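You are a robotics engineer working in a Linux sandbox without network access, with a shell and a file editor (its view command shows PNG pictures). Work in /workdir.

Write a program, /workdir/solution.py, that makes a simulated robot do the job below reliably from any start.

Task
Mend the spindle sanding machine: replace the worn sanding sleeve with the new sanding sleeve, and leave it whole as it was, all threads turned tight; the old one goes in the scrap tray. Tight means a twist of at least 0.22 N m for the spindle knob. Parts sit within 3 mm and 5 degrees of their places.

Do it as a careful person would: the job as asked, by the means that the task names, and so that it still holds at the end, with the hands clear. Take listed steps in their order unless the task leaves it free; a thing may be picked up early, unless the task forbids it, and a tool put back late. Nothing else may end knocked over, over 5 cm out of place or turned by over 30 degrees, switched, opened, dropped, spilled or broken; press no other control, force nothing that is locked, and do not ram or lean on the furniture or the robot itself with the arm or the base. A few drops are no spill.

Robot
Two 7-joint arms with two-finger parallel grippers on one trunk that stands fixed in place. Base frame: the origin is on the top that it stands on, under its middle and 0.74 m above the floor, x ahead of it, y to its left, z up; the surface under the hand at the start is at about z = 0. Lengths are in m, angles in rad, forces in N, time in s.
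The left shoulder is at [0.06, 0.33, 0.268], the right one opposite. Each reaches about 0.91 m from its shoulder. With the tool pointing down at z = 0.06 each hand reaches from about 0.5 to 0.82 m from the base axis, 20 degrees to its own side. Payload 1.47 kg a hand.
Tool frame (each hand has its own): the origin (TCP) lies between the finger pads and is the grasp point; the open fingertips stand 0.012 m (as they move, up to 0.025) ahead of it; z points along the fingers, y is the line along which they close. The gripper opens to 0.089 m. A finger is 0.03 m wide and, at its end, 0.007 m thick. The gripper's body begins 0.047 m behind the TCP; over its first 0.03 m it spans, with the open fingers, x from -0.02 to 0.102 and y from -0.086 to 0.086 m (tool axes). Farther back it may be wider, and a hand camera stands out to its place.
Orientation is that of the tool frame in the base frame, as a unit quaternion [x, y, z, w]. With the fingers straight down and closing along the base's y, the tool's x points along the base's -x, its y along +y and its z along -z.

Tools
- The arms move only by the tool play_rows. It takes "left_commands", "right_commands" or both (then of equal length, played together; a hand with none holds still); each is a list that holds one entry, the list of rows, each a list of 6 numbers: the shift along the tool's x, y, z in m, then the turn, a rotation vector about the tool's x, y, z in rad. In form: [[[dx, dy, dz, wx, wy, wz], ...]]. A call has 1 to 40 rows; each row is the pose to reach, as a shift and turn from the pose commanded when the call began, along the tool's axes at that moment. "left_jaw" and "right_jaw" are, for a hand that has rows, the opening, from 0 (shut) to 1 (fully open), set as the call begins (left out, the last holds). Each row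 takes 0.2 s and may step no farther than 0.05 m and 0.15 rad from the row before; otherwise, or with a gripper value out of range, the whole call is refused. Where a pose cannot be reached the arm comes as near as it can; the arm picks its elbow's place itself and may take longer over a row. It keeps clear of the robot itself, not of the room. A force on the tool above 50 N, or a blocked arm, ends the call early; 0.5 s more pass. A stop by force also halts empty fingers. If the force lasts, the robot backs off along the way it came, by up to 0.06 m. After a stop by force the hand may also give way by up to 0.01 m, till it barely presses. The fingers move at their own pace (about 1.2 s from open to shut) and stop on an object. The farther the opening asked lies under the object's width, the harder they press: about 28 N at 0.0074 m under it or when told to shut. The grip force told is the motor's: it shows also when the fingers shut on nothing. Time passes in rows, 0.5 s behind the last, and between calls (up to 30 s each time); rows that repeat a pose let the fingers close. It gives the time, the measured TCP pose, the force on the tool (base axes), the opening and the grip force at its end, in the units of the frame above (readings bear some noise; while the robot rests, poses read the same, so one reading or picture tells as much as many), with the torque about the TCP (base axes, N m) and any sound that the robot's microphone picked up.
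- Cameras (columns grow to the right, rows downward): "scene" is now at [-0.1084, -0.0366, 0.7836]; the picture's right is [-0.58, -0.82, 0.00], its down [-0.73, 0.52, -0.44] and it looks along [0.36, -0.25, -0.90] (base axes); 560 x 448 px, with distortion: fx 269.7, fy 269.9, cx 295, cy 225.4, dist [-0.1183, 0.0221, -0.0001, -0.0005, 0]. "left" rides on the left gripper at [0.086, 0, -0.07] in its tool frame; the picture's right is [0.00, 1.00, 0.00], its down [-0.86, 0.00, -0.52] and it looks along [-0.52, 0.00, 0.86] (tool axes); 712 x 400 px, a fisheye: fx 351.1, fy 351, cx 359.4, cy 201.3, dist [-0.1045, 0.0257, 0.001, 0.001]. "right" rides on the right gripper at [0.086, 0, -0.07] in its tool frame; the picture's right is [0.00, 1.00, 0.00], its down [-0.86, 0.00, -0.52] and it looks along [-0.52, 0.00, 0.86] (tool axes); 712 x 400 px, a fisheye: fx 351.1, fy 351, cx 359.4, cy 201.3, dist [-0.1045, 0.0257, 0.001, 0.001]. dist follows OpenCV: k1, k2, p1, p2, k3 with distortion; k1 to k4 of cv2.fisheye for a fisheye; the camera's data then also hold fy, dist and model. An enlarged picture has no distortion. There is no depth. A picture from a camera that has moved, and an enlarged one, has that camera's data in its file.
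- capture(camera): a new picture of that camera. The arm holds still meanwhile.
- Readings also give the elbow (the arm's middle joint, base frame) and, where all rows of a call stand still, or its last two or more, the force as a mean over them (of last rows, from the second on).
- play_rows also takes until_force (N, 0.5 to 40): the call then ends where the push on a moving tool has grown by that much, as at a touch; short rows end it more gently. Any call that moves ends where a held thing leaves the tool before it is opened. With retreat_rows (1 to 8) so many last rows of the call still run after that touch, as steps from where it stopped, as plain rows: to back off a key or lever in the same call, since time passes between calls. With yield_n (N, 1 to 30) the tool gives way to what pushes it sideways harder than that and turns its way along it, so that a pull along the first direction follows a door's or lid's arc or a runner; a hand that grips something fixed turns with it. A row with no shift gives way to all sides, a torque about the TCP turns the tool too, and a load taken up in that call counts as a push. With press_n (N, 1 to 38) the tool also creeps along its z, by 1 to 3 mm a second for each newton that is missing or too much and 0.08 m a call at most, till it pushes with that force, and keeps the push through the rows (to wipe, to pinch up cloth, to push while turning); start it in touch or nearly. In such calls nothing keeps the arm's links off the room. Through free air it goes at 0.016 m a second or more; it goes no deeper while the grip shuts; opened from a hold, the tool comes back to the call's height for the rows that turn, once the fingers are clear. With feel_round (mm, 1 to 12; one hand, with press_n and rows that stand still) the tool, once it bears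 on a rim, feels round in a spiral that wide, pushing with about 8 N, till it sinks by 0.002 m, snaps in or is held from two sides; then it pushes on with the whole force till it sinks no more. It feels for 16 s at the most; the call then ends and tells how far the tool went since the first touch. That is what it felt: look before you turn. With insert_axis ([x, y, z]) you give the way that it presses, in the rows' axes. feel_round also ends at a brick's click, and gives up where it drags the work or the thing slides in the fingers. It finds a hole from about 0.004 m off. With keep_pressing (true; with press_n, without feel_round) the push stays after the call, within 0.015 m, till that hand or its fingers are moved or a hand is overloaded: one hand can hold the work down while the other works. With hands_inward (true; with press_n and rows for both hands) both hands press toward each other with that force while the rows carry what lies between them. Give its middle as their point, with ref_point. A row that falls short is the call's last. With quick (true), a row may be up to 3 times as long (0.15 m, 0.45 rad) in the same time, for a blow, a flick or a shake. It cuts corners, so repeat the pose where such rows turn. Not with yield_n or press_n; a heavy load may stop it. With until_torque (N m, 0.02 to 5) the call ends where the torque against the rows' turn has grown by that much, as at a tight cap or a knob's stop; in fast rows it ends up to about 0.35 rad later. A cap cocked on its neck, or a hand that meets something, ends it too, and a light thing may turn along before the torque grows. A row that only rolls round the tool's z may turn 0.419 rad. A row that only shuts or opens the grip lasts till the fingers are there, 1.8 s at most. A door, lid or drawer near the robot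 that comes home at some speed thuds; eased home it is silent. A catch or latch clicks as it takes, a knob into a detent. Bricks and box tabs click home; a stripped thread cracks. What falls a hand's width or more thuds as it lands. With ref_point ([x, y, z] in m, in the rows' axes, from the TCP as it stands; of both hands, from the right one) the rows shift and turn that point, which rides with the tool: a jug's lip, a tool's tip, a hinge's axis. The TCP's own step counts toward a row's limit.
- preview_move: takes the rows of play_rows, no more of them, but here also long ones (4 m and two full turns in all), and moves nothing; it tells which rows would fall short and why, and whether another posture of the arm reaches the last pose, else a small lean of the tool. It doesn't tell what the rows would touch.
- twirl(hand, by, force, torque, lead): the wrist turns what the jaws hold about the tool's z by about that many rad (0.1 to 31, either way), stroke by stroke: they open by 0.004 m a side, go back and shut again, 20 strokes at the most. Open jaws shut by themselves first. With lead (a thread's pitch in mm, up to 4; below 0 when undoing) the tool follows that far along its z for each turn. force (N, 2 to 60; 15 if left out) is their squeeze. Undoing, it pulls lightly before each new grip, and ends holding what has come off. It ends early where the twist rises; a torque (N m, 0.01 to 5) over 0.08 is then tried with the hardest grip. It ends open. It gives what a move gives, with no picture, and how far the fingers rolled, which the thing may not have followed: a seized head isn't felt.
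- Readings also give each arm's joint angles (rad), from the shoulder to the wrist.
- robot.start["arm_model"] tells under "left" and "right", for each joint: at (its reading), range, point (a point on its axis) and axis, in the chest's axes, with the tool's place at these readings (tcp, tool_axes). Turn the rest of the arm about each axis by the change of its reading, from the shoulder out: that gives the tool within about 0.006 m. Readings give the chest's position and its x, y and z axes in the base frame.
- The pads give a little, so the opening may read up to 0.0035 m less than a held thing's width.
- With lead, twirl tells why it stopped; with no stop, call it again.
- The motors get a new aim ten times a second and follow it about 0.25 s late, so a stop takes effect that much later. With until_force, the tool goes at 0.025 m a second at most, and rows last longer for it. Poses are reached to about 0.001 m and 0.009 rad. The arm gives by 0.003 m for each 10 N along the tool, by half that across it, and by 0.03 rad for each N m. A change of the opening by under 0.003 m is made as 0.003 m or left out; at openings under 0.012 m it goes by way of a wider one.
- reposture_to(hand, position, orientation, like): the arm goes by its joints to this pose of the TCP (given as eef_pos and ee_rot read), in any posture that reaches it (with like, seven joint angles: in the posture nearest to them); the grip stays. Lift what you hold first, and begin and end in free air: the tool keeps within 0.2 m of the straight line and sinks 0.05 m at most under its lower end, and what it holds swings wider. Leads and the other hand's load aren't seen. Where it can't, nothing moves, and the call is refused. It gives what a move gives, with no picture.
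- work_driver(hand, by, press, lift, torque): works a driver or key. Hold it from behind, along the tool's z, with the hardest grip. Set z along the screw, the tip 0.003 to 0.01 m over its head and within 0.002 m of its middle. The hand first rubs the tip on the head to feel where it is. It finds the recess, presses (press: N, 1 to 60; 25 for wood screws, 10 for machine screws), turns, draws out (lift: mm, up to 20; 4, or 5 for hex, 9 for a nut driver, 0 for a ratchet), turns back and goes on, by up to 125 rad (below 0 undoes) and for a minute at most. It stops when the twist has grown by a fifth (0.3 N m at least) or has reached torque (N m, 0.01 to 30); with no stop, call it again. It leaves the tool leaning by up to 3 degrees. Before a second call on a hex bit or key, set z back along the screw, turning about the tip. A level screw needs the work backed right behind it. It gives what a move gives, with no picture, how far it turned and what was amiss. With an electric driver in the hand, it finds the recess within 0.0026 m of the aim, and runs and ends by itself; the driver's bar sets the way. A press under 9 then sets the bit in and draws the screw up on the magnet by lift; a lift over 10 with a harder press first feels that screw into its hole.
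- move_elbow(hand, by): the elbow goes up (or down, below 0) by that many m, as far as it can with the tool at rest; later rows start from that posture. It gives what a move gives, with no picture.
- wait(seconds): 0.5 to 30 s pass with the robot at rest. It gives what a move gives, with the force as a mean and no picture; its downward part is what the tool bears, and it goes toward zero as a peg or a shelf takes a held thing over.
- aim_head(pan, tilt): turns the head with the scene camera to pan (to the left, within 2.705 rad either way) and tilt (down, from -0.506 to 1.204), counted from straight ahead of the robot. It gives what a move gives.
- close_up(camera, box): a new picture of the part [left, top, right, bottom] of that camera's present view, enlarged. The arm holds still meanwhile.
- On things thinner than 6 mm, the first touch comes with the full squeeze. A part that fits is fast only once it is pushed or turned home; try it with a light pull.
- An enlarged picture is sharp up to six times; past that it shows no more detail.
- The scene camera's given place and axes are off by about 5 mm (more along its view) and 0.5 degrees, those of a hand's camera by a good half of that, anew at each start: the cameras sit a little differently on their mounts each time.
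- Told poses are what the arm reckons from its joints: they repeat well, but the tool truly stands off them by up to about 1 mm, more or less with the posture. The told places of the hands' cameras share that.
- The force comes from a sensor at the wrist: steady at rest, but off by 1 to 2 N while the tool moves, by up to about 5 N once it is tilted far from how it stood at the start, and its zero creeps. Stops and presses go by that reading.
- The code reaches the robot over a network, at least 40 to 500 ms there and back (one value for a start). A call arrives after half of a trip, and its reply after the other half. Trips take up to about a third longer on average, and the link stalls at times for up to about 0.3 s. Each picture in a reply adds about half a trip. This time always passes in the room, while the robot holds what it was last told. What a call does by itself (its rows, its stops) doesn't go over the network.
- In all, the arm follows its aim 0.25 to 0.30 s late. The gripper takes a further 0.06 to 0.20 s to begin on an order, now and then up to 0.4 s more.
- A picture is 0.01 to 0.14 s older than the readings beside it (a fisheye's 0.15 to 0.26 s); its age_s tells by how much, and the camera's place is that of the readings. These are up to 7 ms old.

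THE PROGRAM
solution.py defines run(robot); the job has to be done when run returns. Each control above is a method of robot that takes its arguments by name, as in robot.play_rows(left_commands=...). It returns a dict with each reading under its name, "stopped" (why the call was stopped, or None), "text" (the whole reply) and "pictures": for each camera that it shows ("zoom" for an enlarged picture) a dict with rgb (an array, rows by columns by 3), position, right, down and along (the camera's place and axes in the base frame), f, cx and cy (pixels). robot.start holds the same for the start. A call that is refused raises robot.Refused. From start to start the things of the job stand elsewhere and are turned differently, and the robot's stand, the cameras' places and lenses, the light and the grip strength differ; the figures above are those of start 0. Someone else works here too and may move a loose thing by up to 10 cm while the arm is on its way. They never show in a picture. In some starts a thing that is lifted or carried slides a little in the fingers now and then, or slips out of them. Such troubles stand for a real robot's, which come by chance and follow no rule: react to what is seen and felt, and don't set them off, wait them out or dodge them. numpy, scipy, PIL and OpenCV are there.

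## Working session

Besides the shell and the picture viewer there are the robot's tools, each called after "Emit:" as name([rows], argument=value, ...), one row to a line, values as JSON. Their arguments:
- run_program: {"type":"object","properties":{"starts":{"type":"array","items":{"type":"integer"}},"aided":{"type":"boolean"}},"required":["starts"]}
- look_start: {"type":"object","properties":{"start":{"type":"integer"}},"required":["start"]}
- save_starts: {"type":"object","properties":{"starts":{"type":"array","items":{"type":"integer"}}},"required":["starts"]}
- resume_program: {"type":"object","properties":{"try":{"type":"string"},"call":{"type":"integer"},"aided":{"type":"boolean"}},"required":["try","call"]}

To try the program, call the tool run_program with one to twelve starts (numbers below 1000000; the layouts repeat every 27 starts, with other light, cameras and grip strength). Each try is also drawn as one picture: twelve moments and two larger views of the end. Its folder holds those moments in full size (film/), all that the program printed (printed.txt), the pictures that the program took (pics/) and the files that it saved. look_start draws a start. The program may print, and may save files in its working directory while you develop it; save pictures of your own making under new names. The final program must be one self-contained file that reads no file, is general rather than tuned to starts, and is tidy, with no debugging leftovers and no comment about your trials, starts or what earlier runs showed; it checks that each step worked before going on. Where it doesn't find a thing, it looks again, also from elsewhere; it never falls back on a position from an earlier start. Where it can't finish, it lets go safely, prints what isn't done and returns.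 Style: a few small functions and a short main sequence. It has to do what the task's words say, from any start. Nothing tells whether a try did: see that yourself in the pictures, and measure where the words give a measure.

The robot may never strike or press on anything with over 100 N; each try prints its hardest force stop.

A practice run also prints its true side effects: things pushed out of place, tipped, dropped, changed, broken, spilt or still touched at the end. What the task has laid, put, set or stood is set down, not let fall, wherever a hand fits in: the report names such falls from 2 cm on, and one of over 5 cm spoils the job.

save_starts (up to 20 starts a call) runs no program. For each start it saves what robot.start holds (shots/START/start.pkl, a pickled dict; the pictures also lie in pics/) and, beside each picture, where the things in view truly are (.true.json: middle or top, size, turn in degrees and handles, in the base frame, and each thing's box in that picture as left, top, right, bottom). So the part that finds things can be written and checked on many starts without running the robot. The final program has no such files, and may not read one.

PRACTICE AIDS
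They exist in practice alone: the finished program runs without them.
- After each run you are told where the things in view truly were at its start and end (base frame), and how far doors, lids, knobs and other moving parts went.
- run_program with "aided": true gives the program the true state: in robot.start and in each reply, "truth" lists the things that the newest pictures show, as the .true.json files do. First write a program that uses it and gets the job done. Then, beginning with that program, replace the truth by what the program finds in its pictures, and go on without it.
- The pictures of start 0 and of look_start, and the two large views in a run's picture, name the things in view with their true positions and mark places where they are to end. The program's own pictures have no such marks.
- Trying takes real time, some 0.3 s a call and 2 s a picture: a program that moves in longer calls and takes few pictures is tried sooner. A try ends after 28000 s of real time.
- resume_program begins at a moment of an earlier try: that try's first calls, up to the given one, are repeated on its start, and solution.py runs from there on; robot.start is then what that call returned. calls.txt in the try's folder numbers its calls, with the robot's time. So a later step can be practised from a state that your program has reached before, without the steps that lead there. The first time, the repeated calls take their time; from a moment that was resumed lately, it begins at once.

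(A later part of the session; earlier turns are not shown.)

Emit:
run_program(starts=[0,2,5,6,7,9,10,13,14,15,18,21], aided=true)

```text
start 0: the program ran to its end; ended at 421 s after 176 calls; force stops 0; side effects: none; picture: runs/052_start0/film.png
truly, at the start (base frame, m): new sanding sleeve middle [0.195, 0.052, 0.038], turned -59.0 degrees; drum washer middle [0.24, -0.195, 0.149], turned -90.0 degrees; spindle knob middle [0.24, -0.195, 0.166], turned -90.0 degrees; worn sanding sleeve middle [0.24, -0.195, 0.106], turned -90.0 degrees; sleeve tray top [0.225, -0.525, 0.004], turned -88.0 degrees; sander leaflet middle [0.477, -0.219, 0.133], turned -91.0 degrees; spindle sanding machine middle [0.241, -0.195, 0.085], turned -90.0 degrees; scrap tray middle [0.225, -0.525, 0.015], turned -88.0 degrees
truly, at the end (base frame, m): new sanding sleeve middle [0.195, 0.052, 0.038], turned -59.0 degrees; drum washer middle [0.24, -0.195, 0.149], turned -90.0 degrees; spindle knob middle [0.301, -0.071, 0.017], turned 156.0 degrees; worn sanding sleeve middle [0.24, -0.195, 0.106], turned -90.0 degrees; sleeve tray top [0.225, -0.525, 0.004], turned -88.0 degrees; spindle sanding machine middle [0.241, -0.195, 0.085], turned -90.0 degrees; sander leaflet middle [0.477, -0.219, 0.133], turned -91.0 degrees
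DROP knob #114 [0.33 0.04 0.26] -> ([0.301, -0.071, 0.017], 63)
 - the hand did not get through to its place.
 - the hand did not get through to its place.
 - the hand did not get through to its place.
 - the knob lies otherwise than it seemed.
 - the knob lies otherwise than it seemed.
Not done: taking the knob off, taking the washer off, putting the worn sleeve in the tray, fitting the new sle

start 2: the program ran to its end; ended at 1683 s after 782 calls; force stops 0; side effects: none; picture: runs/052_start2/film.png
truly, at the start (base frame, m): new sanding sleeve middle [0.169, -0.014, 0.038], turned 48.0 degrees; drum washer middle [0.29, -0.195, 0.149], turned -90.0 degrees; spindle knob middle [0.29, -0.195, 0.166], turned -90.0 degrees; worn sanding sleeve middle [0.29, -0.195, 0.106], turned -90.0 degrees; sleeve tray top [0.275, -0.525, 0.004], turned -88.0 degrees; sander leaflet middle [0.548, -0.122, 0.133], turned -82.0 degrees; scrap tray middle [0.275, -0.525, 0.015], turned -88.0 degrees; spindle sanding machine middle [0.291, -0.195, 0.085], turned -90.0 degrees; mallet core block middle [0.398, 0.282, 0.01], turned -96.0 degrees
truly, at the end (base frame, m): new sanding sleeve middle [0.29, -0.195, 0.106], turned 118.0 degrees; drum washer middle [0.29, -0.194, 0.148], turned -41.0 degrees; spindle knob middle [0.29, -0.195, 0.166], turned -88.0 degrees; worn sanding sleeve middle [0.275, -0.527, 0.042], turned -114.0 degrees; sleeve tray top [0.275, -0.525, 0.004], turned -88.0 degrees; scrap tray middle [0.275, -0.525, 0.015], turned -88.0 degrees; spindle sanding machine middle [0.291, -0.195, 0.085], turned -90.0 degrees
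DROP knob #105 [0.3  0.03 0.26] -> ([0.192, -0.043, 0.018], 90)
 - the knob lies otherwise than it seemed.
 - the knob is not where it should be.
DROP wash #232 [ 0.31 -0.13  0.26] -> ([0.313, -0.113, 0.073], 0)
DROP worn #275 [ 0.32 -0.24  0.35] -> ([0.312, -0.229, 0.106], 0)
DROP new  #323 [ 0.28 -0.16  0.26] -> ([0.256, 0.007, 0.021], 90)
DROP wash #401 [ 0.39 -0.31  0.26] -> ([0.398, -0.319, 0.005], 180)
 - the washer did not go home.
DROP knob #482 [ 0.31 -0.11  0.26] -> ([0.352, -0.164, 0.081], 180)
 - the knob is nowhere to be seen.
The new sleeve is fitted, the knob is tight and the worn sleeve is in the tray.

start 5: the program ran to its end; ended at 929 s after 427 calls; force stops 0; side effects: sleeve worn was dropped, not set down; picture: runs/052_start5/film.png
truly, at the start (base frame, m): new sanding sleeve middle [0.183, 0.021, 0.038], turned -135.0 degrees; drum washer middle [0.24, -0.195, 0.149], turned -90.0 degrees; spindle knob middle [0.24, -0.195, 0.166], turned -90.0 degrees; worn sanding sleeve middle [0.24, -0.195, 0.106], turned -90.0 degrees; sleeve tray top [0.225, -0.525, 0.004], turned -88.0 degrees; sander leaflet middle [0.504, -0.252, 0.133], turned -83.0 degrees; spindle sanding machine middle [0.241, -0.195, 0.085], turned -90.0 degrees
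truly, at the end (base frame, m): new sanding sleeve middle [0.183, 0.021, 0.038], turned -135.0 degrees; drum washer middle [0.394, -0.558, 0.005], turned -47.0 degrees; spindle knob middle [0.299, 0.07, 0.013], turned 141.0 degrees; worn sanding sleeve middle [0.24, -0.358, 0.021], turned -82.0 degrees; sleeve tray top [0.225, -0.525, 0.004], turned -88.0 degrees; spindle sanding machine middle [0.242, -0.195, 0.085], turned -90.0 degrees; scrap tray middle [0.225, -0.525, 0.015], turned -88.0 degrees; sander leaflet middle [0.504, -0.252, 0.133], turned -83.0 degrees
DROP knob #107 [ 0.29 -0.11  0.26] -> ([0.268, -0.101, 0.085], 61)
 - the knob is nowhere to be seen.
DROP wash #306 [0.16 0.09 0.26] -> ([0.139, 0.101, 0.005], 0)
DROP worn #351 [ 0.25 -0.5   0.27] -> ([0.24, -0.357, 0.021], 90)
 - the hand cannot get at that place.
 - the hand cannot get at that place.
 - the hand cannot get at that place.
 - the hand cannot get at that place.
 - the hand cannot get at that place.
Not done: putting the worn sleeve in the tray, fitting the new sleeve, fitting the washer, tightening the knob

start 6: the program ran to its end; ended at 935 s after 372 calls; force stops 0; side effects: spindle sander is still touched; picture: runs/052_start6/film.png
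truly, at the start (base frame, m): new sanding sleeve middle [0.219, -0.002, 0.038], turned 30.0 degrees; drum washer middle [0.24, -0.195, 0.149], turned -90.0 degrees; spindle knob middle [0.24, -0.195, 0.166], turned -90.0 degrees; worn sanding sleeve middle [0.24, -0.195, 0.106], turned -90.0 degrees; sleeve tray top [0.225, -0.525, 0.004], turned -88.0 degrees; sander leaflet middle [0.556, -0.128, 0.133], turned -95.0 degrees; spindle sanding machine middle [0.241, -0.195, 0.085], turned -90.0 degrees; mallet core block middle [0.348, 0.282, 0.01], turned -96.0 degrees
truly, at the end (base frame, m): new sanding sleeve middle [0.219, -0.002, 0.038], turned 30.0 degrees; drum washer middle [0.239, -0.192, 0.149], turned -90.0 degrees; spindle knob middle [0.297, -0.226, 0.085], turned 23.0 degrees; worn sanding sleeve middle [0.238, -0.192, 0.106], turned -90.0 degrees; sleeve tray top [0.225, -0.525, 0.004], turned -88.0 degrees; scrap tray middle [0.225, -0.525, 0.015], turned -88.0 degrees; spindle sanding machine middle [0.24, -0.192, 0.085], turned -90.0 degrees
DROP knob #105 [ 0.31 -0.24  0.26] -> ([0.298, -0.228, 0.085], 61)
 - the knob is nowhere to be seen.
 - the knob is nowhere to be seen.
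 - the knob is nowhere to be seen.
 - the hand was stopped on its way.
 - the hand was stopped on its way.
Not done: taking the knob off, taking the washer off, putting the worn sleeve in the tray, fitting the new sle

start 7: the program ran to its end; ended at 1846 s after 736 calls; force stops 0; side effects: none; picture: runs/052_start7/film.png
truly, at the start (base frame, m): new sanding sleeve middle [0.234, 0.166, 0.038], turned -69.0 degrees; drum washer middle [0.24, -0.195, 0.149], turned -90.0 degrees; spindle knob middle [0.24, -0.195, 0.166], turned -90.0 degrees; worn sanding sleeve middle [0.24, -0.195, 0.106], turned -90.0 degrees; sleeve tray top [0.225, -0.525, 0.004], turned -88.0 degrees; spindle sanding machine middle [0.241, -0.195, 0.085], turned -90.0 degrees; sander leaflet middle [0.515, -0.098, 0.133], turned -93.0 degrees; scrap tray middle [0.225, -0.525, 0.015], turned -88.0 degrees
truly, at the end (base frame, m): new sanding sleeve middle [0.239, -0.195, 0.106], turned -74.0 degrees; drum washer middle [0.24, -0.194, 0.149], turned -99.0 degrees; spindle knob middle [0.249, -0.126, 0.085], turned -88.0 degrees; worn sanding sleeve middle [0.223, -0.525, 0.042], turned -52.0 degrees; sleeve tray top [0.225, -0.525, 0.004], turned -88.0 degrees; scrap tray middle [0.225, -0.525, 0.015], turned -88.0 degrees; spindle sanding machine middle [0.241, -0.195, 0.085], turned -90.0 degrees; sander leaflet middle [0.515, -0.098, 0.133], turned -93.0 degrees
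DROP wash #128 [ 0.3  -0.24  0.26] -> ([0.295, -0.232, 0.073], 0)
DROP worn #167 [ 0.3  -0.23  0.33] -> ([0.281, -0.211, 0.106], 0)
DROP new  #233 [0.23 0.17 0.26] -> ([0.218, 0.165, 0.038], 0)
DROP knob #301 [ 0.26 -0.14  0.26] -> ([0.249, -0.126, 0.085], 61)
 - the knob is nowhere to be seen.
 - the knob is nowhere to be seen.
 - the knob is nowhere to be seen.
 - the knob is nowhere to be seen.
 - the knob is nowhere to be seen.
Not done: tightening the knob, checking the tray.

start 9: the program ran to its end; ended at 906 s after 521 calls; force stops 0; side effects: none; picture: runs/052_start9/film.png
truly, at the start (base frame, m): new sanding sleeve middle [0.042, -0.111, 0.038], turned -124.0 degrees; drum washer middle [0.24, -0.195, 0.149], turned -90.0 degrees; spindle knob middle [0.24, -0.195, 0.166], turned -90.0 degrees; worn sanding sleeve middle [0.24, -0.195, 0.106], turned -90.0 degrees; sleeve tray top [0.225, -0.525, 0.004], turned -88.0 degrees; sander leaflet middle [0.553, -0.133, 0.133], turned -98.0 degrees; spindle sanding machine middle [0.241, -0.195, 0.085], turned -90.0 degrees
truly, at the end (base frame, m): new sanding sleeve middle [0.24, -0.195, 0.106], turned -114.0 degrees; drum washer middle [0.239, -0.195, 0.148], turned -154.0 degrees; spindle knob middle [0.24, -0.195, 0.166], turned 156.0 degrees; worn sanding sleeve middle [0.225, -0.527, 0.042], turned -150.0 degrees; sleeve tray top [0.225, -0.525, 0.004], turned -88.0 degrees; scrap tray middle [0.225, -0.525, 0.015], turned -88.0 degrees; spindle sanding machine middle [0.241, -0.195, 0.085], turned -90.0 degrees
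DROP knob #107 [0.24 0.04 0.26] -> ([0.255, 0.007, 0.013], 180)
 - the fingers missed the knob.
DROP wash #209 [ 0.28 -0.11  0.26] -> ([0.27, -0.135, 0.073], 0)
DROP worn #252 [ 0.3  -0.23  0.33] -> ([0.292, -0.221, 0.106], 0)
DROP new  #299 [ 0.04 -0.11  0.15] -> ([0.037, -0.119, 0.038], 0)
The new sleeve is fitted, the knob is tight and the worn sleeve is in the tray.

start 10: the program ran to its end; ended at 554 s after 223 calls; force stops 0; side effects: sleeve worn was dropped, not set down; picture: runs/052_start10/film.png
truly, at the start (base frame, m): new sanding sleeve middle [0.19, 0.168, 0.038], turned 139.0 degrees; drum washer middle [0.24, -0.195, 0.149], turned -90.0 degrees; spindle knob middle [0.24, -0.195, 0.166], turned -90.0 degrees; worn sanding sleeve middle [0.24, -0.195, 0.106], turned -90.0 degrees; sleeve tray top [0.225, -0.525, 0.004], turned -88.0 degrees; sander leaflet middle [0.568, -0.135, 0.133], turned -93.0 degrees; spindle sanding machine middle [0.241, -0.195, 0.085], turned -90.0 degrees
truly, at the end (base frame, m): new sanding sleeve middle [0.19, 0.168, 0.038], turned 139.0 degrees; drum washer middle [0.389, -0.411, 0.005], turned 119.0 degrees; spindle knob middle [0.24, 0.04, 0.013], turned 122.0 degrees; worn sanding sleeve middle [0.285, -0.215, 0.106], turned -98.0 degrees; sleeve tray top [0.225, -0.525, 0.004], turned -88.0 degrees; spindle sanding machine middle [0.241, -0.195, 0.085], turned -90.0 degrees; sander leaflet middle [0.568, -0.135, 0.133], turned -93.0 degrees
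DROP wash #121 [ 0.32 -0.25  0.26] -> ([0.318, -0.254, 0.073], 0)
DROP worn #160 [ 0.28 -0.21  0.31] -> ([0.285, -0.215, 0.106], 0)
 - the worn sleeve lies otherwise than it seemed.
 - the worn sleeve lies otherwise than it seemed.
 - the worn sleeve lies otherwise than it seemed.
 - the worn sleeve is not where it should be.
 - the worn sleeve lies otherwise than it seemed.
Not done: putting the worn sleeve in the tray, fitting the new sleeve, fitting the washer, tightening the knob

start 13: the program ran to its end; ended at 1240 s after 472 calls; force stops 0; side effects: none; picture: runs/052_start13/film.png
truly, at the start (base frame, m): new sanding sleeve middle [0.206, 0.031, 0.038], turned -124.0 degrees; drum washer middle [0.24, -0.195, 0.149], turned -90.0 degrees; spindle knob middle [0.24, -0.195, 0.166], turned -90.0 degrees; worn sanding sleeve middle [0.24, -0.195, 0.106], turned -90.0 degrees; sleeve tray top [0.225, -0.525, 0.004], turned -88.0 degrees; spindle sanding machine middle [0.241, -0.195, 0.085], turned -90.0 degrees; sander leaflet middle [0.554, -0.115, 0.133], turned -82.0 degrees; scrap tray middle [0.225, -0.525, 0.015], turned -88.0 degrees
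truly, at the end (base frame, m): new sanding sleeve middle [0.206, 0.031, 0.038], turned -124.0 degrees; drum washer middle [0.24, -0.195, 0.149], turned -90.0 degrees; spindle knob middle [0.67, -0.411, 0.013], turned 118.0 degrees; worn sanding sleeve middle [0.24, -0.195, 0.106], turned -90.0 degrees; sleeve tray top [0.225, -0.525, 0.004], turned -88.0 degrees; sander leaflet middle [0.554, -0.115, 0.133], turned -82.0 degrees; spindle sanding machine middle [0.242, -0.195, 0.085], turned -90.0 degrees; scrap tray middle [0.225, -0.525, 0.015], turned -88.0 degrees
DROP knob #101 [ 0.39 -0.39  0.26] -> ([0.67, -0.411, 0.013], 180)
 - the knob is nowhere to be seen.
 - the knob is nowhere to be seen.
 - the knob is nowhere to be seen.
 - the knob is nowhere to be seen.
 - the knob is nowhere to be seen.
Not done: taking the knob off, taking the washer off, putting the worn sleeve in the tray, fitting the new sle

start 14: the program ran to its end; ended at 444 s after 311 calls; force stops 0; side effects: none; picture: runs/052_start14/film.png
truly, at the start (base frame, m): new sanding sleeve middle [0.374, -0.066, 0.038], turned -107.0 degrees; drum washer middle [0.29, -0.295, 0.149], turned -90.0 degrees; spindle knob middle [0.29, -0.295, 0.166], turned -90.0 degrees; worn sanding sleeve middle [0.29, -0.295, 0.106], turned -90.0 degrees; sleeve tray top [0.275, -0.625, 0.004], turned -88.0 degrees; sander leaflet middle [0.568, -0.198, 0.133], turned -95.0 degrees; spindle sanding machine middle [0.291, -0.295, 0.085], turned -90.0 degrees; mallet core block middle [0.398, 0.182, 0.01], turned -96.0 degrees; smooth mallet cheek middle [0.26, 0.177, 0.01], turned -93.0 degrees; scrap tray middle [0.275, -0.625, 0.015], turned -88.0 degrees
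truly, at the end (base frame, m): new sanding sleeve middle [0.381, -0.06, 0.038], turned -137.0 degrees; drum washer middle [0.29, -0.295, 0.149], turned -90.0 degrees; spindle knob middle [0.448, 0.177, 0.013], turned 165.0 degrees; worn sanding sleeve middle [0.29, -0.295, 0.106], turned -90.0 degrees; sleeve tray top [0.275, -0.625, 0.004], turned -88.0 degrees; sander leaflet middle [0.568, -0.198, 0.133], turned -95.0 degrees; mallet core block middle [0.397, 0.182, 0.01], turned -96.0 degrees; smooth mallet cheek middle [0.26, 0.177, 0.01], turned -93.0 degrees; mallet leaflet middle [0.599, 0.425, 0.133], turned -90.0 degrees
DROP knob #101 [ 0.29 -0.17  0.26] -> ([0.448, 0.177, 0.013], 0)
 - the knob is nowhere to be seen.
 - the hand cannot get at that place.
 - the hand cannot get at that place.
 - the hand cannot get at that place.
 - the hand cannot get at that place.
Not done: taking the knob off, taking the washer off, putting the worn sleeve in the tray, fitting the new sle

start 15: the program ran to its end; ended at 709 s after 475 calls; force stops 0; side effects: none; picture: runs/052_start15/film.png
truly, at the start (base frame, m): new sanding sleeve middle [0.204, -0.002, 0.038], turned -134.0 degrees; drum washer middle [0.24, -0.195, 0.149], turned -90.0 degrees; spindle knob middle [0.24, -0.195, 0.166], turned -90.0 degrees; worn sanding sleeve middle [0.24, -0.195, 0.106], turned -90.0 degrees; sleeve tray top [0.225, -0.525, 0.004], turned -88.0 degrees; spindle sanding machine middle [0.241, -0.195, 0.085], turned -90.0 degrees; sander leaflet middle [0.511, -0.168, 0.133], turned -101.0 degrees; scrap tray middle [0.225, -0.525, 0.015], turned -88.0 degrees
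truly, at the end (base frame, m): new sanding sleeve middle [0.241, -0.196, 0.106], turned 160.0 degrees; drum washer middle [0.24, -0.195, 0.149], turned -31.0 degrees; spindle knob middle [-0.023, 0.197, 0.013], turned 99.0 degrees; worn sanding sleeve middle [0.227, -0.514, 0.025], turned -180.0 degrees; sleeve tray top [0.225, -0.525, 0.004], turned -88.0 degrees; smooth mallet cheek middle [0.21, 0.277, 0.01], turned -93.0 degrees; mallet core block middle [0.348, 0.282, 0.01], turned -96.0 degrees
DROP knob #98 [ 0.32 -0.02  0.26] -> ([0.306, 0.053, 0.013], 180)
DROP wash #162 [0.16 0.07 0.26] -> ([0.144, 0.085, 0.005], 0)
DROP worn #202 [ 0.28 -0.21  0.31] -> ([0.295, -0.216, 0.089], 90)
DROP wash #277 [ 0.26 -0.21  0.26] -> ([0.285, -0.22, 0.073], 0)
DROP knob #329 [0.31 0.02 0.26] -> ([-0.023, 0.197, 0.013], 180)
 - the hand cannot get at that place.
 - the hand cannot get at that place.
 - the hand cannot get at that place.
 - the hand cannot get at that place.
 - the hand cannot get at that place.
Not done: tightening the knob, checking the tray.

start 18: the program ran to its end; ended at 1032 s after 557 calls; force stops 0; side effects: none; picture: runs/052_start18/film.png
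truly, at the start (base frame, m): new sanding sleeve middle [0.059, 0.105, 0.038], turned -41.0 degrees; drum washer middle [0.166, -0.11, 0.149], turned -45.0 degrees; spindle knob middle [0.166, -0.11, 0.166], turned -45.0 degrees; worn sanding sleeve middle [0.166, -0.11, 0.106], turned -45.0 degrees; sleeve tray top [0.389, -0.354, 0.004], turned -43.0 degrees; scrap tray middle [0.389, -0.354, 0.015], turned -43.0 degrees; sander leaflet middle [0.394, 0.065, 0.133], turned -31.0 degrees; spindle sanding machine middle [0.167, -0.109, 0.085], turned -45.0 degrees
truly, at the end (base frame, m): new sanding sleeve middle [0.163, -0.105, 0.106], turned -36.0 degrees; drum washer middle [0.163, -0.104, 0.148], turned -175.0 degrees; spindle knob middle [0.163, -0.105, 0.166], turned 128.0 degrees; worn sanding sleeve middle [0.381, -0.381, 0.042], turned -91.0 degrees; sleeve tray top [0.388, -0.357, 0.004], turned -43.0 degrees; scrap tray middle [0.388, -0.357, 0.015], turned -43.0 degrees; spindle sanding machine middle [0.164, -0.104, 0.085], turned -44.0 degrees
DROP knob #108 [ 0.35 -0.14  0.26] -> ([0.288, -0.191, 0.017], 63)
 - the fingers missed the knob.
DROP wash #185 [ 0.38 -0.16  0.26] -> ([0.394, -0.159, 0.005], 0)
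DROP worn #224 [ 0.32 -0.23  0.36] -> ([0.308, -0.171, 0.021], 90)
DROP new  #276 [0.12 0.02 0.26] -> ([0.075, 0.106, 0.021], 90)
DROP wash #352 [ 0.51 -0.23  0.26] -> ([0.51, -0.232, 0.005], 0)
DROP knob #394 [ 0.27 -0.5   0.11] -> ([0.269, -0.501, 0.013], 0)
The new sleeve is fitted, the knob is tight and the worn sleeve is in the tray.

start 21: the program ran to its end; ended at 698 s after 359 calls; force stops 0; side effects: sleeve worn was dropped, not set down; picture: runs/052_start21/film.png
truly, at the start (base frame, m): new sanding sleeve middle [0.224, 0.025, 0.038], turned 105.0 degrees; drum washer middle [0.24, -0.195, 0.149], turned -90.0 degrees; spindle knob middle [0.24, -0.195, 0.166], turned -90.0 degrees; worn sanding sleeve middle [0.24, -0.195, 0.106], turned -90.0 degrees; sleeve tray top [0.225, -0.525, 0.004], turned -88.0 degrees; spindle sanding machine middle [0.241, -0.195, 0.085], turned -90.0 degrees; sander leaflet middle [0.492, -0.162, 0.133], turned -94.0 degrees; scrap tray middle [0.225, -0.525, 0.015], turned -88.0 degrees
truly, at the end (base frame, m): new sanding sleeve middle [0.232, 0.044, 0.038], turned 112.0 degrees; drum washer middle [0.12, 0.101, 0.005], turned -58.0 degrees; spindle knob middle [0.3, 0.13, 0.013], turned -36.0 degrees; worn sanding sleeve middle [0.293, -0.188, 0.089], turned -157.0 degrees; sleeve tray top [0.225, -0.525, 0.004], turned -88.0 degrees; spindle sanding machine middle [0.241, -0.195, 0.085], turned -90.0 degrees; sander leaflet middle [0.492, -0.162, 0.133], turned -94.0 degrees; scrap tray middle [0.225, -0.525, 0.015], turned -88.0 degrees
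DROP knob #149 [0.19 0.02 0.26] -> ([0.147, 0.013, 0.013], 180)
DROP wash #214 [ 0.21 -0.01  0.26] -> []
 - the washer is not where it should be.
DROP worn #269 [ 0.33 -0.26  0.38] -> ([0.293, -0.188, 0.089], 90)
 - the hand did not get through to its place.
 - the hand did not get through to its place.
 - the hand did not get through to its place.
 - the hand did not get through to its place.
 - the hand did not get through to its place.
Not done: putting the worn sleeve in the tray, fitting the new sleeve, fitting the washer, tightening the knob
```

```bash
cd /workdir; ls; ls src dev; wc -l src/*; cat dev/build.sh; cat dev/_opt.py; cat dev/inject.py; cat dev/tail.py
```

```text
dev
old
pics
runs
shots
solution.py
src
start0
dev:
_opt.py
_state.py
base.py
build.sh
col.py
e1.py
e2.py
e3.py
e4.py
e5.py
e6.py
e7.py
e8.py
e9.py
fit0.py
inject.py
io_.py
knobset.pkl
lib.py
m.py
mis.sh
p.sh
rb.py
resume.py
s0.png
s1.png
s2.png
scores.py
sheet.py
show.py
sub.py
summ.py
t1.py
t10.py
t11.py
t12.py
t13.py
t14.py
t15.py
t16.py
t17.py
t18.py
t19.py
t2.py
t20.py
t21.py
t22.py
t23.py
t24.py
t25.py
t26.py
t27.py
t28.py
t29.py
t3.py
t30.py
t31.py
t32.py
t33.py
t34.py
t35.py
t4.py
t5.py
t6.py
t6b.py
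t7.py
t8.py
t9.py
tail.py
v.png
x1.py
x2.py
x3.py
x4.py
x4.sh
x4b.py
x5.py
x6.py
x7.py
x8.py
x9.py

src:
a_head.py
b_parts.py
c_vision.py
d_arm.py
e_find.py
f_handle.py
g_knob.py
h_main.py
   64 src/a_head.py
   85 src/b_parts.py
  193 src/c_vision.py
  141 src/d_arm.py
  148 src/e_find.py
  139 src/f_handle.py
   86 src/g_knob.py
   62 src/h_main.py
  918 total
#!/bin/bash
cd /workdir
if [ "$1" = final ]; then cat src/*.py > solution.py; else cat src/*.py dev/tail.py $@ > solution.py; fi
python3 -c "import ast;ast.parse(open('solution.py').read())" && wc -l solution.py
SEED=1; RATE=1.0; DROPS=('knob','washer','worn sleeve','new sleeve')


# ======== dev: deliberate drops
_play = Arm.play; _inj = dict(armed=False, rng=None)
def _dropping(self, rows, **o):
    I = _inj; rng = I['rng']
    if I['armed'] and self.held and not o and len(rows) >= 4 and np.linalg.norm(rows[-1][:3]) > 0.05 and rng.random() < (0.2 if np.hypot(*rows[-1][:2]) < 0.03 else 0.8):
        I['armed'] = False; part = self.held; k = int(rng.integers(1, len(rows) - 1)); start = self.aim
        path = [Pose(start.at + start.turn.apply(r[:3]), start.turn * Rot.from_rotvec(r[3:])) for r in rows]
        _play(self, rows[:k]); self.held = None
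        _play(self, rows_of(self.aim, path[k:k + 3]), right_jaw=(part.width + 0.012) / 0.089)
        self.held = part; self.release(); self.call('capture', camera='right'); t = [t for t in self.state.get('truth') or [] if part.name.split()[0] in t['name']]
        print(f"DROP {part.name[:4]} #{_n[0]} {path[k].at.round(2)} -> {t and (t[0]['centre'], t[0]['tilt'])}")
        raise Trouble('dropped')
    return _play(self, rows, **o)
Arm.play = _dropping
_works = works
def works(arm, step, *details):
    if _inj['rng'] is None: _inj['rng'] = np.random.default_rng(int(arm.robot.start['pictures']['right']['rgb'].sum()) + SEED)
    _inj['armed'] = bool(details) and details[0].name in DROPS and _inj['rng'].random() < RATE
    return _works(arm, step, *details)
_print0 = print
def print(*a):
    if a[0] == 'Mishap: dropped.': _say('!!', *a)
    else: _print0(a[0].replace('Mishap: ', ' - ')[:110])


# ======== dev logging
import time as _time, json as _json
np.set_printoptions(precision=4, suppress=True, linewidth=200)
_arm = [None]; _log = open('log.txt', 'w'); _print = print
def _say(*a): _print(*a, file=_log, flush=True)
def print(*a): _print(*a); _say('!!', *a)
def _truth():
    T = _arm[0].state.get('truth') or []
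    arm = _arm[0]; held = ''
    for t in T:
        if arm.held and arm.held.name.split()[0] in t['name']:
            p = arm.pose(); held = f"HELD {(p.turn.inv().apply(t['centre'] - p.at) * 1e3 - [0, 0, arm.held.grip * 1e3]).round(1)}/{t['tilt']} "
    return held + ' '.join(f"{t['name'][:4]}{t['centre']}/{t['tilt']}" for t in T if any(k in t['name'] for k in ('knob', 'washer', 'sanding sleeve')))
_call = Arm.call
_n = [0]
def _logged(self, name, **o):
    _arm[0] = self
    r = _call(self, name, **o); _n[0] += 1
    if 'right_eef_pos' in r:
        known = ('t:', 'left_', 'right_', 'chest', 'head', 'left joints allow', 'right joints allow')
        extra = [l[:150] for l in r['text'].split('\n') if not l.startswith(known) and l != r['stopped']]
        p = self.pose(); opts = {k: (round(v, 2) if isinstance(v, float) else v) for k, v in o.items() if 'commands' not in k and k not in ('like', 'orientation', 'position')}
        rows = len(o.get('right_commands', [[]])[0])
        _say(f"  #{_n[0]} {name[:4]}{rows} {opts or ''} t={r.get('t')} p={p.at} yaw={heading(p.turn):.3f} z={p.turn.apply(UP)[:2].round(3)} F={r.get('right_force')} T={r['right_torque'][2]} w={self.width} g={r.get('right_finger_force')} {'STOP ' + r['stopped'][:130] if r['stopped'] else ''} {extra or ''}")
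    elif name == 'preview_move':
        _say(f"  #{_n[0]} preview {r['text'][:160]}")
    else:
        _say(f"  #{_n[0]} {name} {_truth() if name == 'capture' else ''}")
    return r
Arm.call = _logged
def _wrap(name):
    f = globals()[name]
    def g(view, part, *a, **k):
        t = _time.process_time(); r = f(view, part, *a, **k)
        if name == 'search':
            _say(f" * search {part.name} n={len(r)}", r[np.argmax(r[:, 0])] if len(r) else '', f"({_time.process_time() - t:.1f}s)"); return r
        s, p = r; extra = ''
        if name == 'in_hand':
            tool = view.tool; extra = f" rel={(tool.turn.inv().apply(p.at - tool.at) * 1e3 - [0, 0, part.grip * 1e3]).round(1)} tip={np.degrees(tool.turn.inv().apply(p.turn.apply(UP))[:2]).round(1)}"
        _say(f" * {name} {part.name} {s:.2f}", '' if p is None else f"{p.at} tilt={np.degrees(tilt_of(p)):.0f} hd={heading(p.turn):.2f}", extra, f"({_time.process_time() - t:.1f}s)")
        return r
    globals()[name] = g
for _f in ('search', 'measure', 'on_spindle', 'in_hand', 'examine'): _wrap(_f)
def _step(name):
    f = globals()[name]
    def g(*a, **k):
        if name not in ('twist', 'threaded'): _say(f"== {name} {' '.join(x.name for x in a if isinstance(x, Part))} t={_arm[0].state.get('t') if _arm[0] else 0}")
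        if name == 'fetch': _say('   STATE', _json.dumps(dict(n=_n[0], mount=a[0].mount.tolist(), known={k: v.tolist() for k, v in a[0].known.items()}))); np.save(f'bare{_n[0]}.npy', a[0].solid)
        r = f(*a, **k)
        if name in ('twist', 'threaded'): _say('   ->', name, r)
        if name == 'calibrate': _say('   mount', _arm[0].mount * 1e3)
        return r
    globals()[name] = g
for _f in ('calibrate', 'fetch', 'unscrew', 'park', 'scrap', 'pick_up', 'stand_up', 'fit', 'screw_on', 'tighten', 'twist', 'threaded', 'let_go', 'check_tray'): _step(_f)

_looks = []
def _keep(name):
    f = getattr(Arm, name)
    def g(self, *a):
        v = f(self, *a)
        _looks.append(dict(n=_n[0], zoom=a[0].tolist() if a else None, at=v.tool.at.tolist(), q=v.tool.turn.as_quat().tolist(), mount=self.mount.tolist(), width=self.width, held=self.held and self.held.name, truth=_looks[-1]['truth'] if a else self.state.get('truth')))
        _json.dump(_looks, open('looks.json', 'w'))
        return v
    setattr(Arm, name, g)
_keep('look'); _keep('look_at')
```

```bash
cd /workdir; cat src/a_head.py src/b_parts.py src/c_vision.py
```

```text
"""Replace the worn sleeve of a spindle sander, with the right hand and its camera."""
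from collections import namedtuple

import cv2
import numpy as np
from scipy.optimize import least_squares
from scipy.spatial.transform import Rotation as Rot

SHOULDER = np.array([0.06, -0.33])
TABLE_Z, TRAY_Z, STUD_Z, DRUM_Z = 0.068, 0.004, 0.169, 0.143
TRAVEL_Z, CARRY_Z, FINGERTIP = 0.30, 0.26, 0.024
PITCH, THREAD, LOBE = 0.0015, 0.009, np.pi / 3
TIGHT = 0.34
SEEN, SURE = 0.3, 0.48
LENS = np.array([0.0, -0.037, -0.1042])
UP = np.array([0.0, 0.0, 1.0])
LEVEL = Rot.identity()

Pose = namedtuple("Pose", "at turn")


class Trouble(Exception):
    """A step did not work."""


def spin(angle):
    return Rot.from_rotvec(angle * UP)


def down(yaw, lean=0.0):
    """The tool pointing down, with its camera toward yaw; a lean raises the camera."""
    return Rot.from_euler("xyz", [np.pi, -lean, yaw])


def heading(turn):
    return np.arctan2(*turn.apply([1, 0, 0])[1::-1])


def tilt_of(pose):
    return np.arccos(np.clip(pose.turn.apply(UP)[2], -1, 1))


def bearing(at):
    return np.arctan2(*(at[:2] - SHOULDER)[::-1])


def wrap(angle, period=2 * np.pi):
    return (angle + period / 2) % period - period / 2


def gap(one, other):
    """The level distance between places."""
    return np.linalg.norm(one[..., :2] - other[..., :2], axis=-1)


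def above(at, z):
    return np.array([at[0], at[1], z])


def grid(centre, half, step):
    ticks = np.arange(-round(half / step), round(half / step) + 1) * step
    return np.stack(np.meshgrid(ticks, ticks, [0.0], indexing="ij"), -1).reshape(-1, 3) + centre


# ---------------------------------------------------------------- the parts
# An edge is a row of samples: point, tangent, the normals of the two faces that meet there,
# and whether it is sharp (seen whenever a face is) or round (seen only as a silhouette).

ANGLES = np.arange(60) * np.pi / 30
CIRCLE = np.c_[np.cos(ANGLES), np.sin(ANGLES), np.zeros(60)]


def rim(radius, z, end, sharp=True, hole=False):
    """The edge round one end (+1 top, -1 bottom) of a body or of its hole; radius may vary with ANGLES."""
    points = CIRCLE * np.reshape(radius, (-1, 1)) + z * UP
    tangents = np.roll(points, -1, 0) - np.roll(points, 1, 0)
    tangents /= np.linalg.norm(tangents, axis=1, keepdims=True)
    face = np.tile(end * UP, (60, 1))
    return np.stack([points, tangents, face, face if hole else np.cross(tangents, UP), face * 0 + sharp], 1)


def flanks(radius, low, high, count):
    """Samples of the lines along a body, two of which bound it in any view."""
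    ring = (CIRCLE * np.reshape(radius, (-1, 1)))[::2]
    sides = np.cross(np.roll(ring, -1, 0) - ring, UP)
    return np.vstack([np.stack([ring + z * UP, ring * 0 + UP, np.roll(sides, 1, 0), sides, ring * 0], 1)
                      for z in np.linspace(low, high, count)])


def skin(*rings):
    """Points where a part's colour is looked for, from (radius, z) pairs."""
    return np.vstack([CIRCLE[::10] * radius + z * UP for radius, z in rings])


# rests are the (tilt, height of the middle) in which a part can lie, upright first; seat is the height of its middle
# on the machine, grip that of the TCP over its middle; blocks are (radius, z) discs that hide its edges.
Part = namedtuple("Part", "name colour edges skin width rests seat grip corners blocks", defaults=(0, 0, 0, ()))
STAR = 0.0189 + 0.0016 * np.cos(6 * ANGLES)
DISC = Part("machine", "purple", rim(0.0438, 0, 1), skin((0.032, 0), (0.039, 0)), 0.088, [(0, TABLE_Z)], TABLE_Z,
            blocks=[(0.025, z) for z in np.arange(0.02, 0.12, 0.015)])
TRAY = Part("tray", "yellow", rim(0.065 / np.sum(CIRCLE ** 10, 1) ** 0.1, 0.015, 1), skin((0.035, 0), (0.055, 0.01)),
            0.13, [(0, 0.015)], corners=4)
NEW = Part("new sleeve", "red",
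           np.vstack([rim(r, end * 0.0375, end, r < 0.02, r < 0.02) for r in (0.022, 0.0198) for end in (1, -1)]
                     + [flanks(0.022, -0.034, 0.034, 15)]),
           skin((0.016, -0.028), (0.016, -0.014), (0.016, 0.0)), 0.044, [(0, 0.0375), (np.pi / 2, 0.0215)], 0.1055, 0.0375)
WORN = NEW._replace(name="worn sleeve", colour="tan")
WASHER = Part("washer", "steel",
              np.vstack([edge for end in (1, -1) for edge in (rim(0.0239, end * 0.0045, end),
                                                              rim(0.0055, end * 0.0045, end, hole=True)[::3])]),
              skin((0.011, 0.0045), (0.018, 0.0045)), 0.048, [(0, 0.0045)], 0.1483, 0.013)
KNOB = Part("knob", "black",
            np.vstack([rim(STAR, 0.0107, 1, False), rim(STAR, -0.0007, -1, False), rim(0.0125, -0.0127, -1, False),
                       rim(0.0075, -0.013, -1, hole=True)[::3], flanks(STAR, 0.001, 0.009, 7), flanks(0.0125, -0.012, -0.004, 7)]),
            skin((0.009, -0.0015), (0.014, -0.0015)), 0.037, [(0, 0.013), (1.06, 0.017), (np.pi / 2, 0.018), (np.pi, 0.013)],
            0.166, 0.017, 6, [(0.019, 0.0), (0.0125, -0.0124)])


def half(part):
    """Half the height of an upright part."""
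    return part.rests[0][1]


def unblocked(part, points, eye):
    """For which points the line of sight misses the part's blocks, before and behind; all in the part's frame."""
    clear = np.ones(np.broadcast_shapes(points.shape, eye.shape)[:-1], bool)
    for radius, z in part.blocks:
        share = (z - points[..., 2]) / (eye[..., 2] - points[..., 2] + 1e-9)
        crossing = points[..., :2] + share[..., None] * (eye - points)[..., :2]
        own = np.abs(z - points[..., 2]) < np.where(share > 0, 0.002, 0.011)
        clear &= own | (np.linalg.norm(crossing, axis=-1) > radius)
    return clear


def showing(part, eye):
    """Which edge samples show from an eye (or from many) given in the part's frame."""
    points, _, first, second, sharp = part.edges.transpose(1, 0, 2)
    first, second = (eye @ normal.T > np.sum(points * normal, 1) for normal in (first, second))
    return np.where(sharp[:, 0] > 0, first | second, first ^ second) & unblocked(part, points, eye[..., None, :])


def turns(part, tilt=0.0):
    """The turns in which a part looks different at one tilt."""
    if np.sin(tilt) > 0.1:
        return [Rot.from_euler("zyz", [LOBE / 2, tilt, yaw]) for yaw in ANGLES[:30] * (2 if part.corners else 1)]
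    yaws = ANGLES[::10] / part.corners if part.corners else [0.0]
    return [Rot.from_euler("yz", [tilt, yaw]) for yaw in yaws]


# ---------------------------------------------------------------- seeing

class View:
    """A wide or enlarged picture of the hand's camera; mount is that camera's error (shift, pitch, roll)."""

    def __init__(self, picture, tool, mount):
        self.picture, self.tool, self.mount = picture, tool, mount
        rgb = cv2.GaussianBlur(picture["rgb"].astype(np.float32), (0, 0), 0.8)
        hue, sat, val = cv2.cvtColor(rgb, cv2.COLOR_RGB2HSV).transpose(2, 0, 1)
        greenness, warmth = rgb @ np.float32([-0.5, 1, -0.5]), rgb[..., 0] - rgb[..., 2]
        green = (hue > 80) & (hue < 185) & (greenness > 2.5 + 0.06 * val)
        self.smooth = np.dstack([rgb, 3 * greenness])
        self.colours = {
            "green": green,
            "purple": (hue > 245) & (hue < 330) & (sat > 0.13),
            "red": ((hue < 20) | (hue > 350)) & (sat > 0.35),
            "yellow": (hue > 34) & (hue < 62) & (sat > 0.5) & (val > 50),
            "tan": (hue > 22) & (hue < 80) & (sat < 0.6) | (sat < 0.1) & (val > 110) | (val < 45) & ~green,
            "steel": (sat < 0.25) & (val > 70) & ~green,
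            "brass": (hue > 25) & (warmth > 5 + 0.2 * val),
            "black": (val < 140) & (np.abs(greenness) < 2.5 + 0.04 * val) & (warmth < 3 + 0.12 * val),
        }

    def camera(self):
        axes = np.column_stack([self.picture[key] for key in ("right", "down", "along")])
        tilt = Rot.from_rotvec([self.mount[3], 0.856 * self.mount[4], 0.516 * self.mount[4]])
        return self.tool.at + axes @ (LENS + self.mount[:3]), axes @ tilt.as_matrix()

    def project(self, points):
        eye, axes = self.camera()
        local = (points - eye) @ axes
        off = np.linalg.norm(local[..., :2], axis=-1) + 1e-12
        bend = np.arctan2(off, local[..., 2])
        dist = self.picture.get("dist")
        bend = np.tan(bend) if dist is None else bend * np.polyval([*dist[::-1], 1], bend ** 2)
        focal = [self.picture["f"], self.picture.get("fy", self.picture["f"])]
        return local[..., :2] * (bend / off)[..., None] * focal + [self.picture["cx"], self.picture["cy"]]

    def has(self, colour, points):
        return sample(self.colours[colour].astype(np.float32), self.project(points)) > 0.5

    def rgb_at(self, pixels):
        return sample(self.smooth, pixels, cv2.BORDER_REPLICATE)

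    def contrast(self, pixels, way):
        return np.linalg.norm(self.rgb_at(pixels + way) - self.rgb_at(pixels - way), axis=-1)

    def across(self, points, tangents):
        """Pixels of edge points, the directions across the edge there, and pixels per metre."""
        pixels = self.project(points)
        along = self.project(points + 1e-4 * tangents) - pixels
        normals = along[..., ::-1] * [1, -1] / (np.linalg.norm(along, axis=-1, keepdims=True) + 1e-12)
        return pixels, normals, self.picture["f"] / np.linalg.norm(points - self.camera()[0], axis=-1)


def sample(image, pixels, border=cv2.BORDER_CONSTANT):
    """The image's values at any array of pixels."""
    flat = pixels.reshape(-1, 2).astype(np.float32)
    block = np.resize(flat, (len(flat) // 1000 + 1, 1000, 2))
    values = cv2.remap(image, block, None, cv2.INTER_LINEAR, borderMode=border)
    return values.reshape(-1, *image.shape[2:])[:len(flat)].reshape(pixels.shape[:-1] + image.shape[2:])


def scores(view, part, places, turn, slack):
    """How well the part, at each of the places, explains the picture's edges and colours (0 to 1)."""
    eyes = turn.inv().apply(view.camera()[0] - places)
    which, edge = np.nonzero(showing(part, eyes))
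    pixels, normals, scale = view.across(places[which] + turn.apply(part.edges[edge, 0]), turn.apply(part.edges[edge, 1]))
    reach = np.maximum(slack * scale, 1.2)[:, None]
    step, drift = (view.contrast(pixels, reach * way) for way in (normals, normals[:, ::-1] * [1, -1]))
    sharpness = np.maximum(step - drift, 0) / (step + 3 + 0.06 * view.rgb_at(pixels)[:, 1])
    outline = np.bincount(which, sharpness, len(places)) / np.maximum(np.bincount(which, minlength=len(places)), 1)
    clear = unblocked(part, part.skin, eyes[:, None])
    coloured = view.has(part.colour, places[:, None] + turn.apply(part.skin))
    return outline * np.minimum(np.sum(clear & coloured, 1) / np.maximum(0.75 * np.sum(clear, 1), 1), 1)


def snap(view, part, pose, reach):
    """The part's showing edge points, each with the nearest strong edge of the picture across it."""
    edges = part.edges[showing(part, pose.turn.inv().apply(view.camera()[0] - pose.at))]
    pixels, normals, scale = view.across(pose.at + pose.turn.apply(edges[:, 0]), pose.turn.apply(edges[:, 1]))
    steps = np.linspace(-1, 1, 41)
    line = pixels[:, None] + (normals * np.maximum(reach * scale, 2.0)[:, None])[:, None] * steps[:, None]
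    contrast = view.contrast(line, 0.7 * normals[:, None])
    best = np.argmax(contrast * np.exp(-0.7 * steps ** 2), 1)
    every = np.arange(len(best))
    weight = contrast[every, best] / (contrast[every, best] + 6)
    return edges[:, 0], line[every, best], normals * (weight / scale)[:, None]


def adjust(scene, spread, found=None):
    """The numbers, each within about its spread, with which scene(numbers) best fits the pictures' edges.

    scene gives a list of (view, part, pose); found are edges already matched to it."""
    basis = np.diag(spread)[:, np.flatnonzero(spread)]

    def misses(shares, noise):
        gaps = np.concatenate([np.sum((view.project(pose.at + pose.turn.apply(points)) - pixels) * normals, 1) / noise
                               for (view, _, pose), (points, pixels, normals) in zip(scene(basis @ shares), found)])
        return np.r_[gaps / (1 + gaps ** 2) ** 0.3, 0.5 * shares]

    shares = np.zeros(basis.shape[1])
    for reach in (0.002, 0.001, 0.0006):
        found = found or [snap(*item, reach) for item in scene(basis @ shares)]
        shares, found = least_squares(misses, shares, args=(reach / 3,), max_nfev=15).x, None
    return basis @ shares


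def refine(view, part, pose, spread, axes=LEVEL):
    """The score and the pose fitted to the picture; spread is how far it may shift along and turn about the axes."""
    def moved(by):
        return Pose(pose.at + axes.apply(by[:3]), Rot.from_rotvec(axes.apply(by[3:])) * pose.turn)

    fitted = moved(adjust(lambda by: [(view, part, moved(by))], spread))
    return scores(view, part, fitted.at[None], fitted.turn, 0.0006)[0], fitted


def best_of(view, part, places, choices, slack):
    """The best pose of all places with all choices of turn."""
    turn, place = divmod(int(np.argmax([scores(view, part, places, turn, slack) for turn in choices])), len(places))
    return Pose(places[place], choices[turn])


def measure(view, part, at):
    """The score and exact pose of an upright part that stands near a place."""
    pose = best_of(view, part, grid(at, 0.012, 0.0015), turns(part), 0.001)
    return refine(view, part, pose, [0.003, 0.003, 0, 0, 0, 0.03 * part.corners])


def on_spindle(view, part, foot):
    """The score and exact pose of a part anywhere along the spindle."""
    places = above(foot, part.seat) + np.arange(-0.002, STUD_Z + half(part) - part.seat, 0.001)[:, None] * UP
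    pose = best_of(view, part, places, turns(part), 0.001)
    return refine(view, part, pose, [0.0001, 0.0001, 0.003, 0, 0, 0.03 * part.corners])


def in_hand(view, part, width):
    """The score and pose of a held part, which the pads squeeze and hide, and which may have slid or tipped."""
    edges, tool = part.edges.copy(), view.tool
    edges[:, 0, 1] *= min(1.0, (width + 0.0012) / part.width)
    part = part._replace(edges=edges[(np.abs(edges[:, 0, 1]) < 0.36 * part.width) | (edges[:, 0, 2] < -0.02)])
    places = tool.at + tool.turn.apply((part.grip + np.arange(-0.009, 0.022, 0.001))[:, None] * UP)
    tips = [tool.turn * Rot.from_euler("xy", [np.pi, tip]) for tip in np.radians(np.arange(-20, 21, 5))]
    return refine(view, part, best_of(view, part, places, tips, 0.001), [0.0005, 0.0003, 0.003, 0, 0.03, 0], tool.turn)


def coloured(view, part, places, turn):
    """Those of the places at which the picture shows some of the part's colour."""
    return places[np.mean(view.has(part.colour, places[:, None] + turn.apply(part.skin)), 1) > 0.4]


def search(view, part, places):
    """Where a thing may lie on the given places, as rows of score and middle."""
    rows = [np.empty((0, 4))]
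    for tilt, height in part.rests:
        middles = coloured(view, part, places + height * UP, turns(part, tilt)[0])
        if len(middles):
            around = middles[:, None] + CIRCLE[::3] * (np.hypot(part.width / 2, half(part)) + 0.01)
            apart = np.mean(view.has("green", around), 1) - np.mean(view.has(part.colour, around), 1) * (part is KNOB)
            middles, apart = middles[apart > -0.2], apart[apart > -0.2]
        if len(middles):
            fits = np.max([scores(view, part, middles, turn, 0.003) for turn in turns(part, tilt)[::3]], 0)
            rows.append(np.c_[fits + 0.3 * (apart - 0.5), middles])
    return np.vstack(rows)


def signs(view, part, pose):
    """What tells the worn sleeve from the red one, and the knob, with its brass insert, from a shadow."""
    def share(colour, points):
        return np.mean(view.has(colour, pose.at + points))

    if part is not KNOB:
        return -0.5 * share("red", pose.turn.apply(part.skin)) * (part is WORN)
    sight = view.camera()[0] - pose.at
    insert_shows = pose.turn.apply(UP) @ sight < -0.4 * np.linalg.norm(sight)
    brass = share("brass", pose.turn.apply(0.006 * CIRCLE - half(KNOB) * UP))
    return 0.3 * (brass - 0.5) * insert_shows + 0.14 * (share("green", 0.03 * CIRCLE) - 0.5)


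def examine(view, part, places):
    """The score and exact pose of a thing that lies in any way on one of the given places."""
    fits = [(0.0, None)]
    for level in np.unique(places[:, 2]):
        for tilt, height in part.rests:
            middles = coloured(view, part, places[places[:, 2] == level] + height * UP, turns(part, tilt)[0])
            if len(middles):
                pose = best_of(view, part, middles, turns(part, tilt), 0.0015)
                for _ in range(2):
                    score, pose = refine(view, part, pose, [0.003, 0.003, 0, 0, 0, 0.1])
                fits.append((score + signs(view, part, pose), pose))
    return max(fits, key=lambda fit: fit[0])
```

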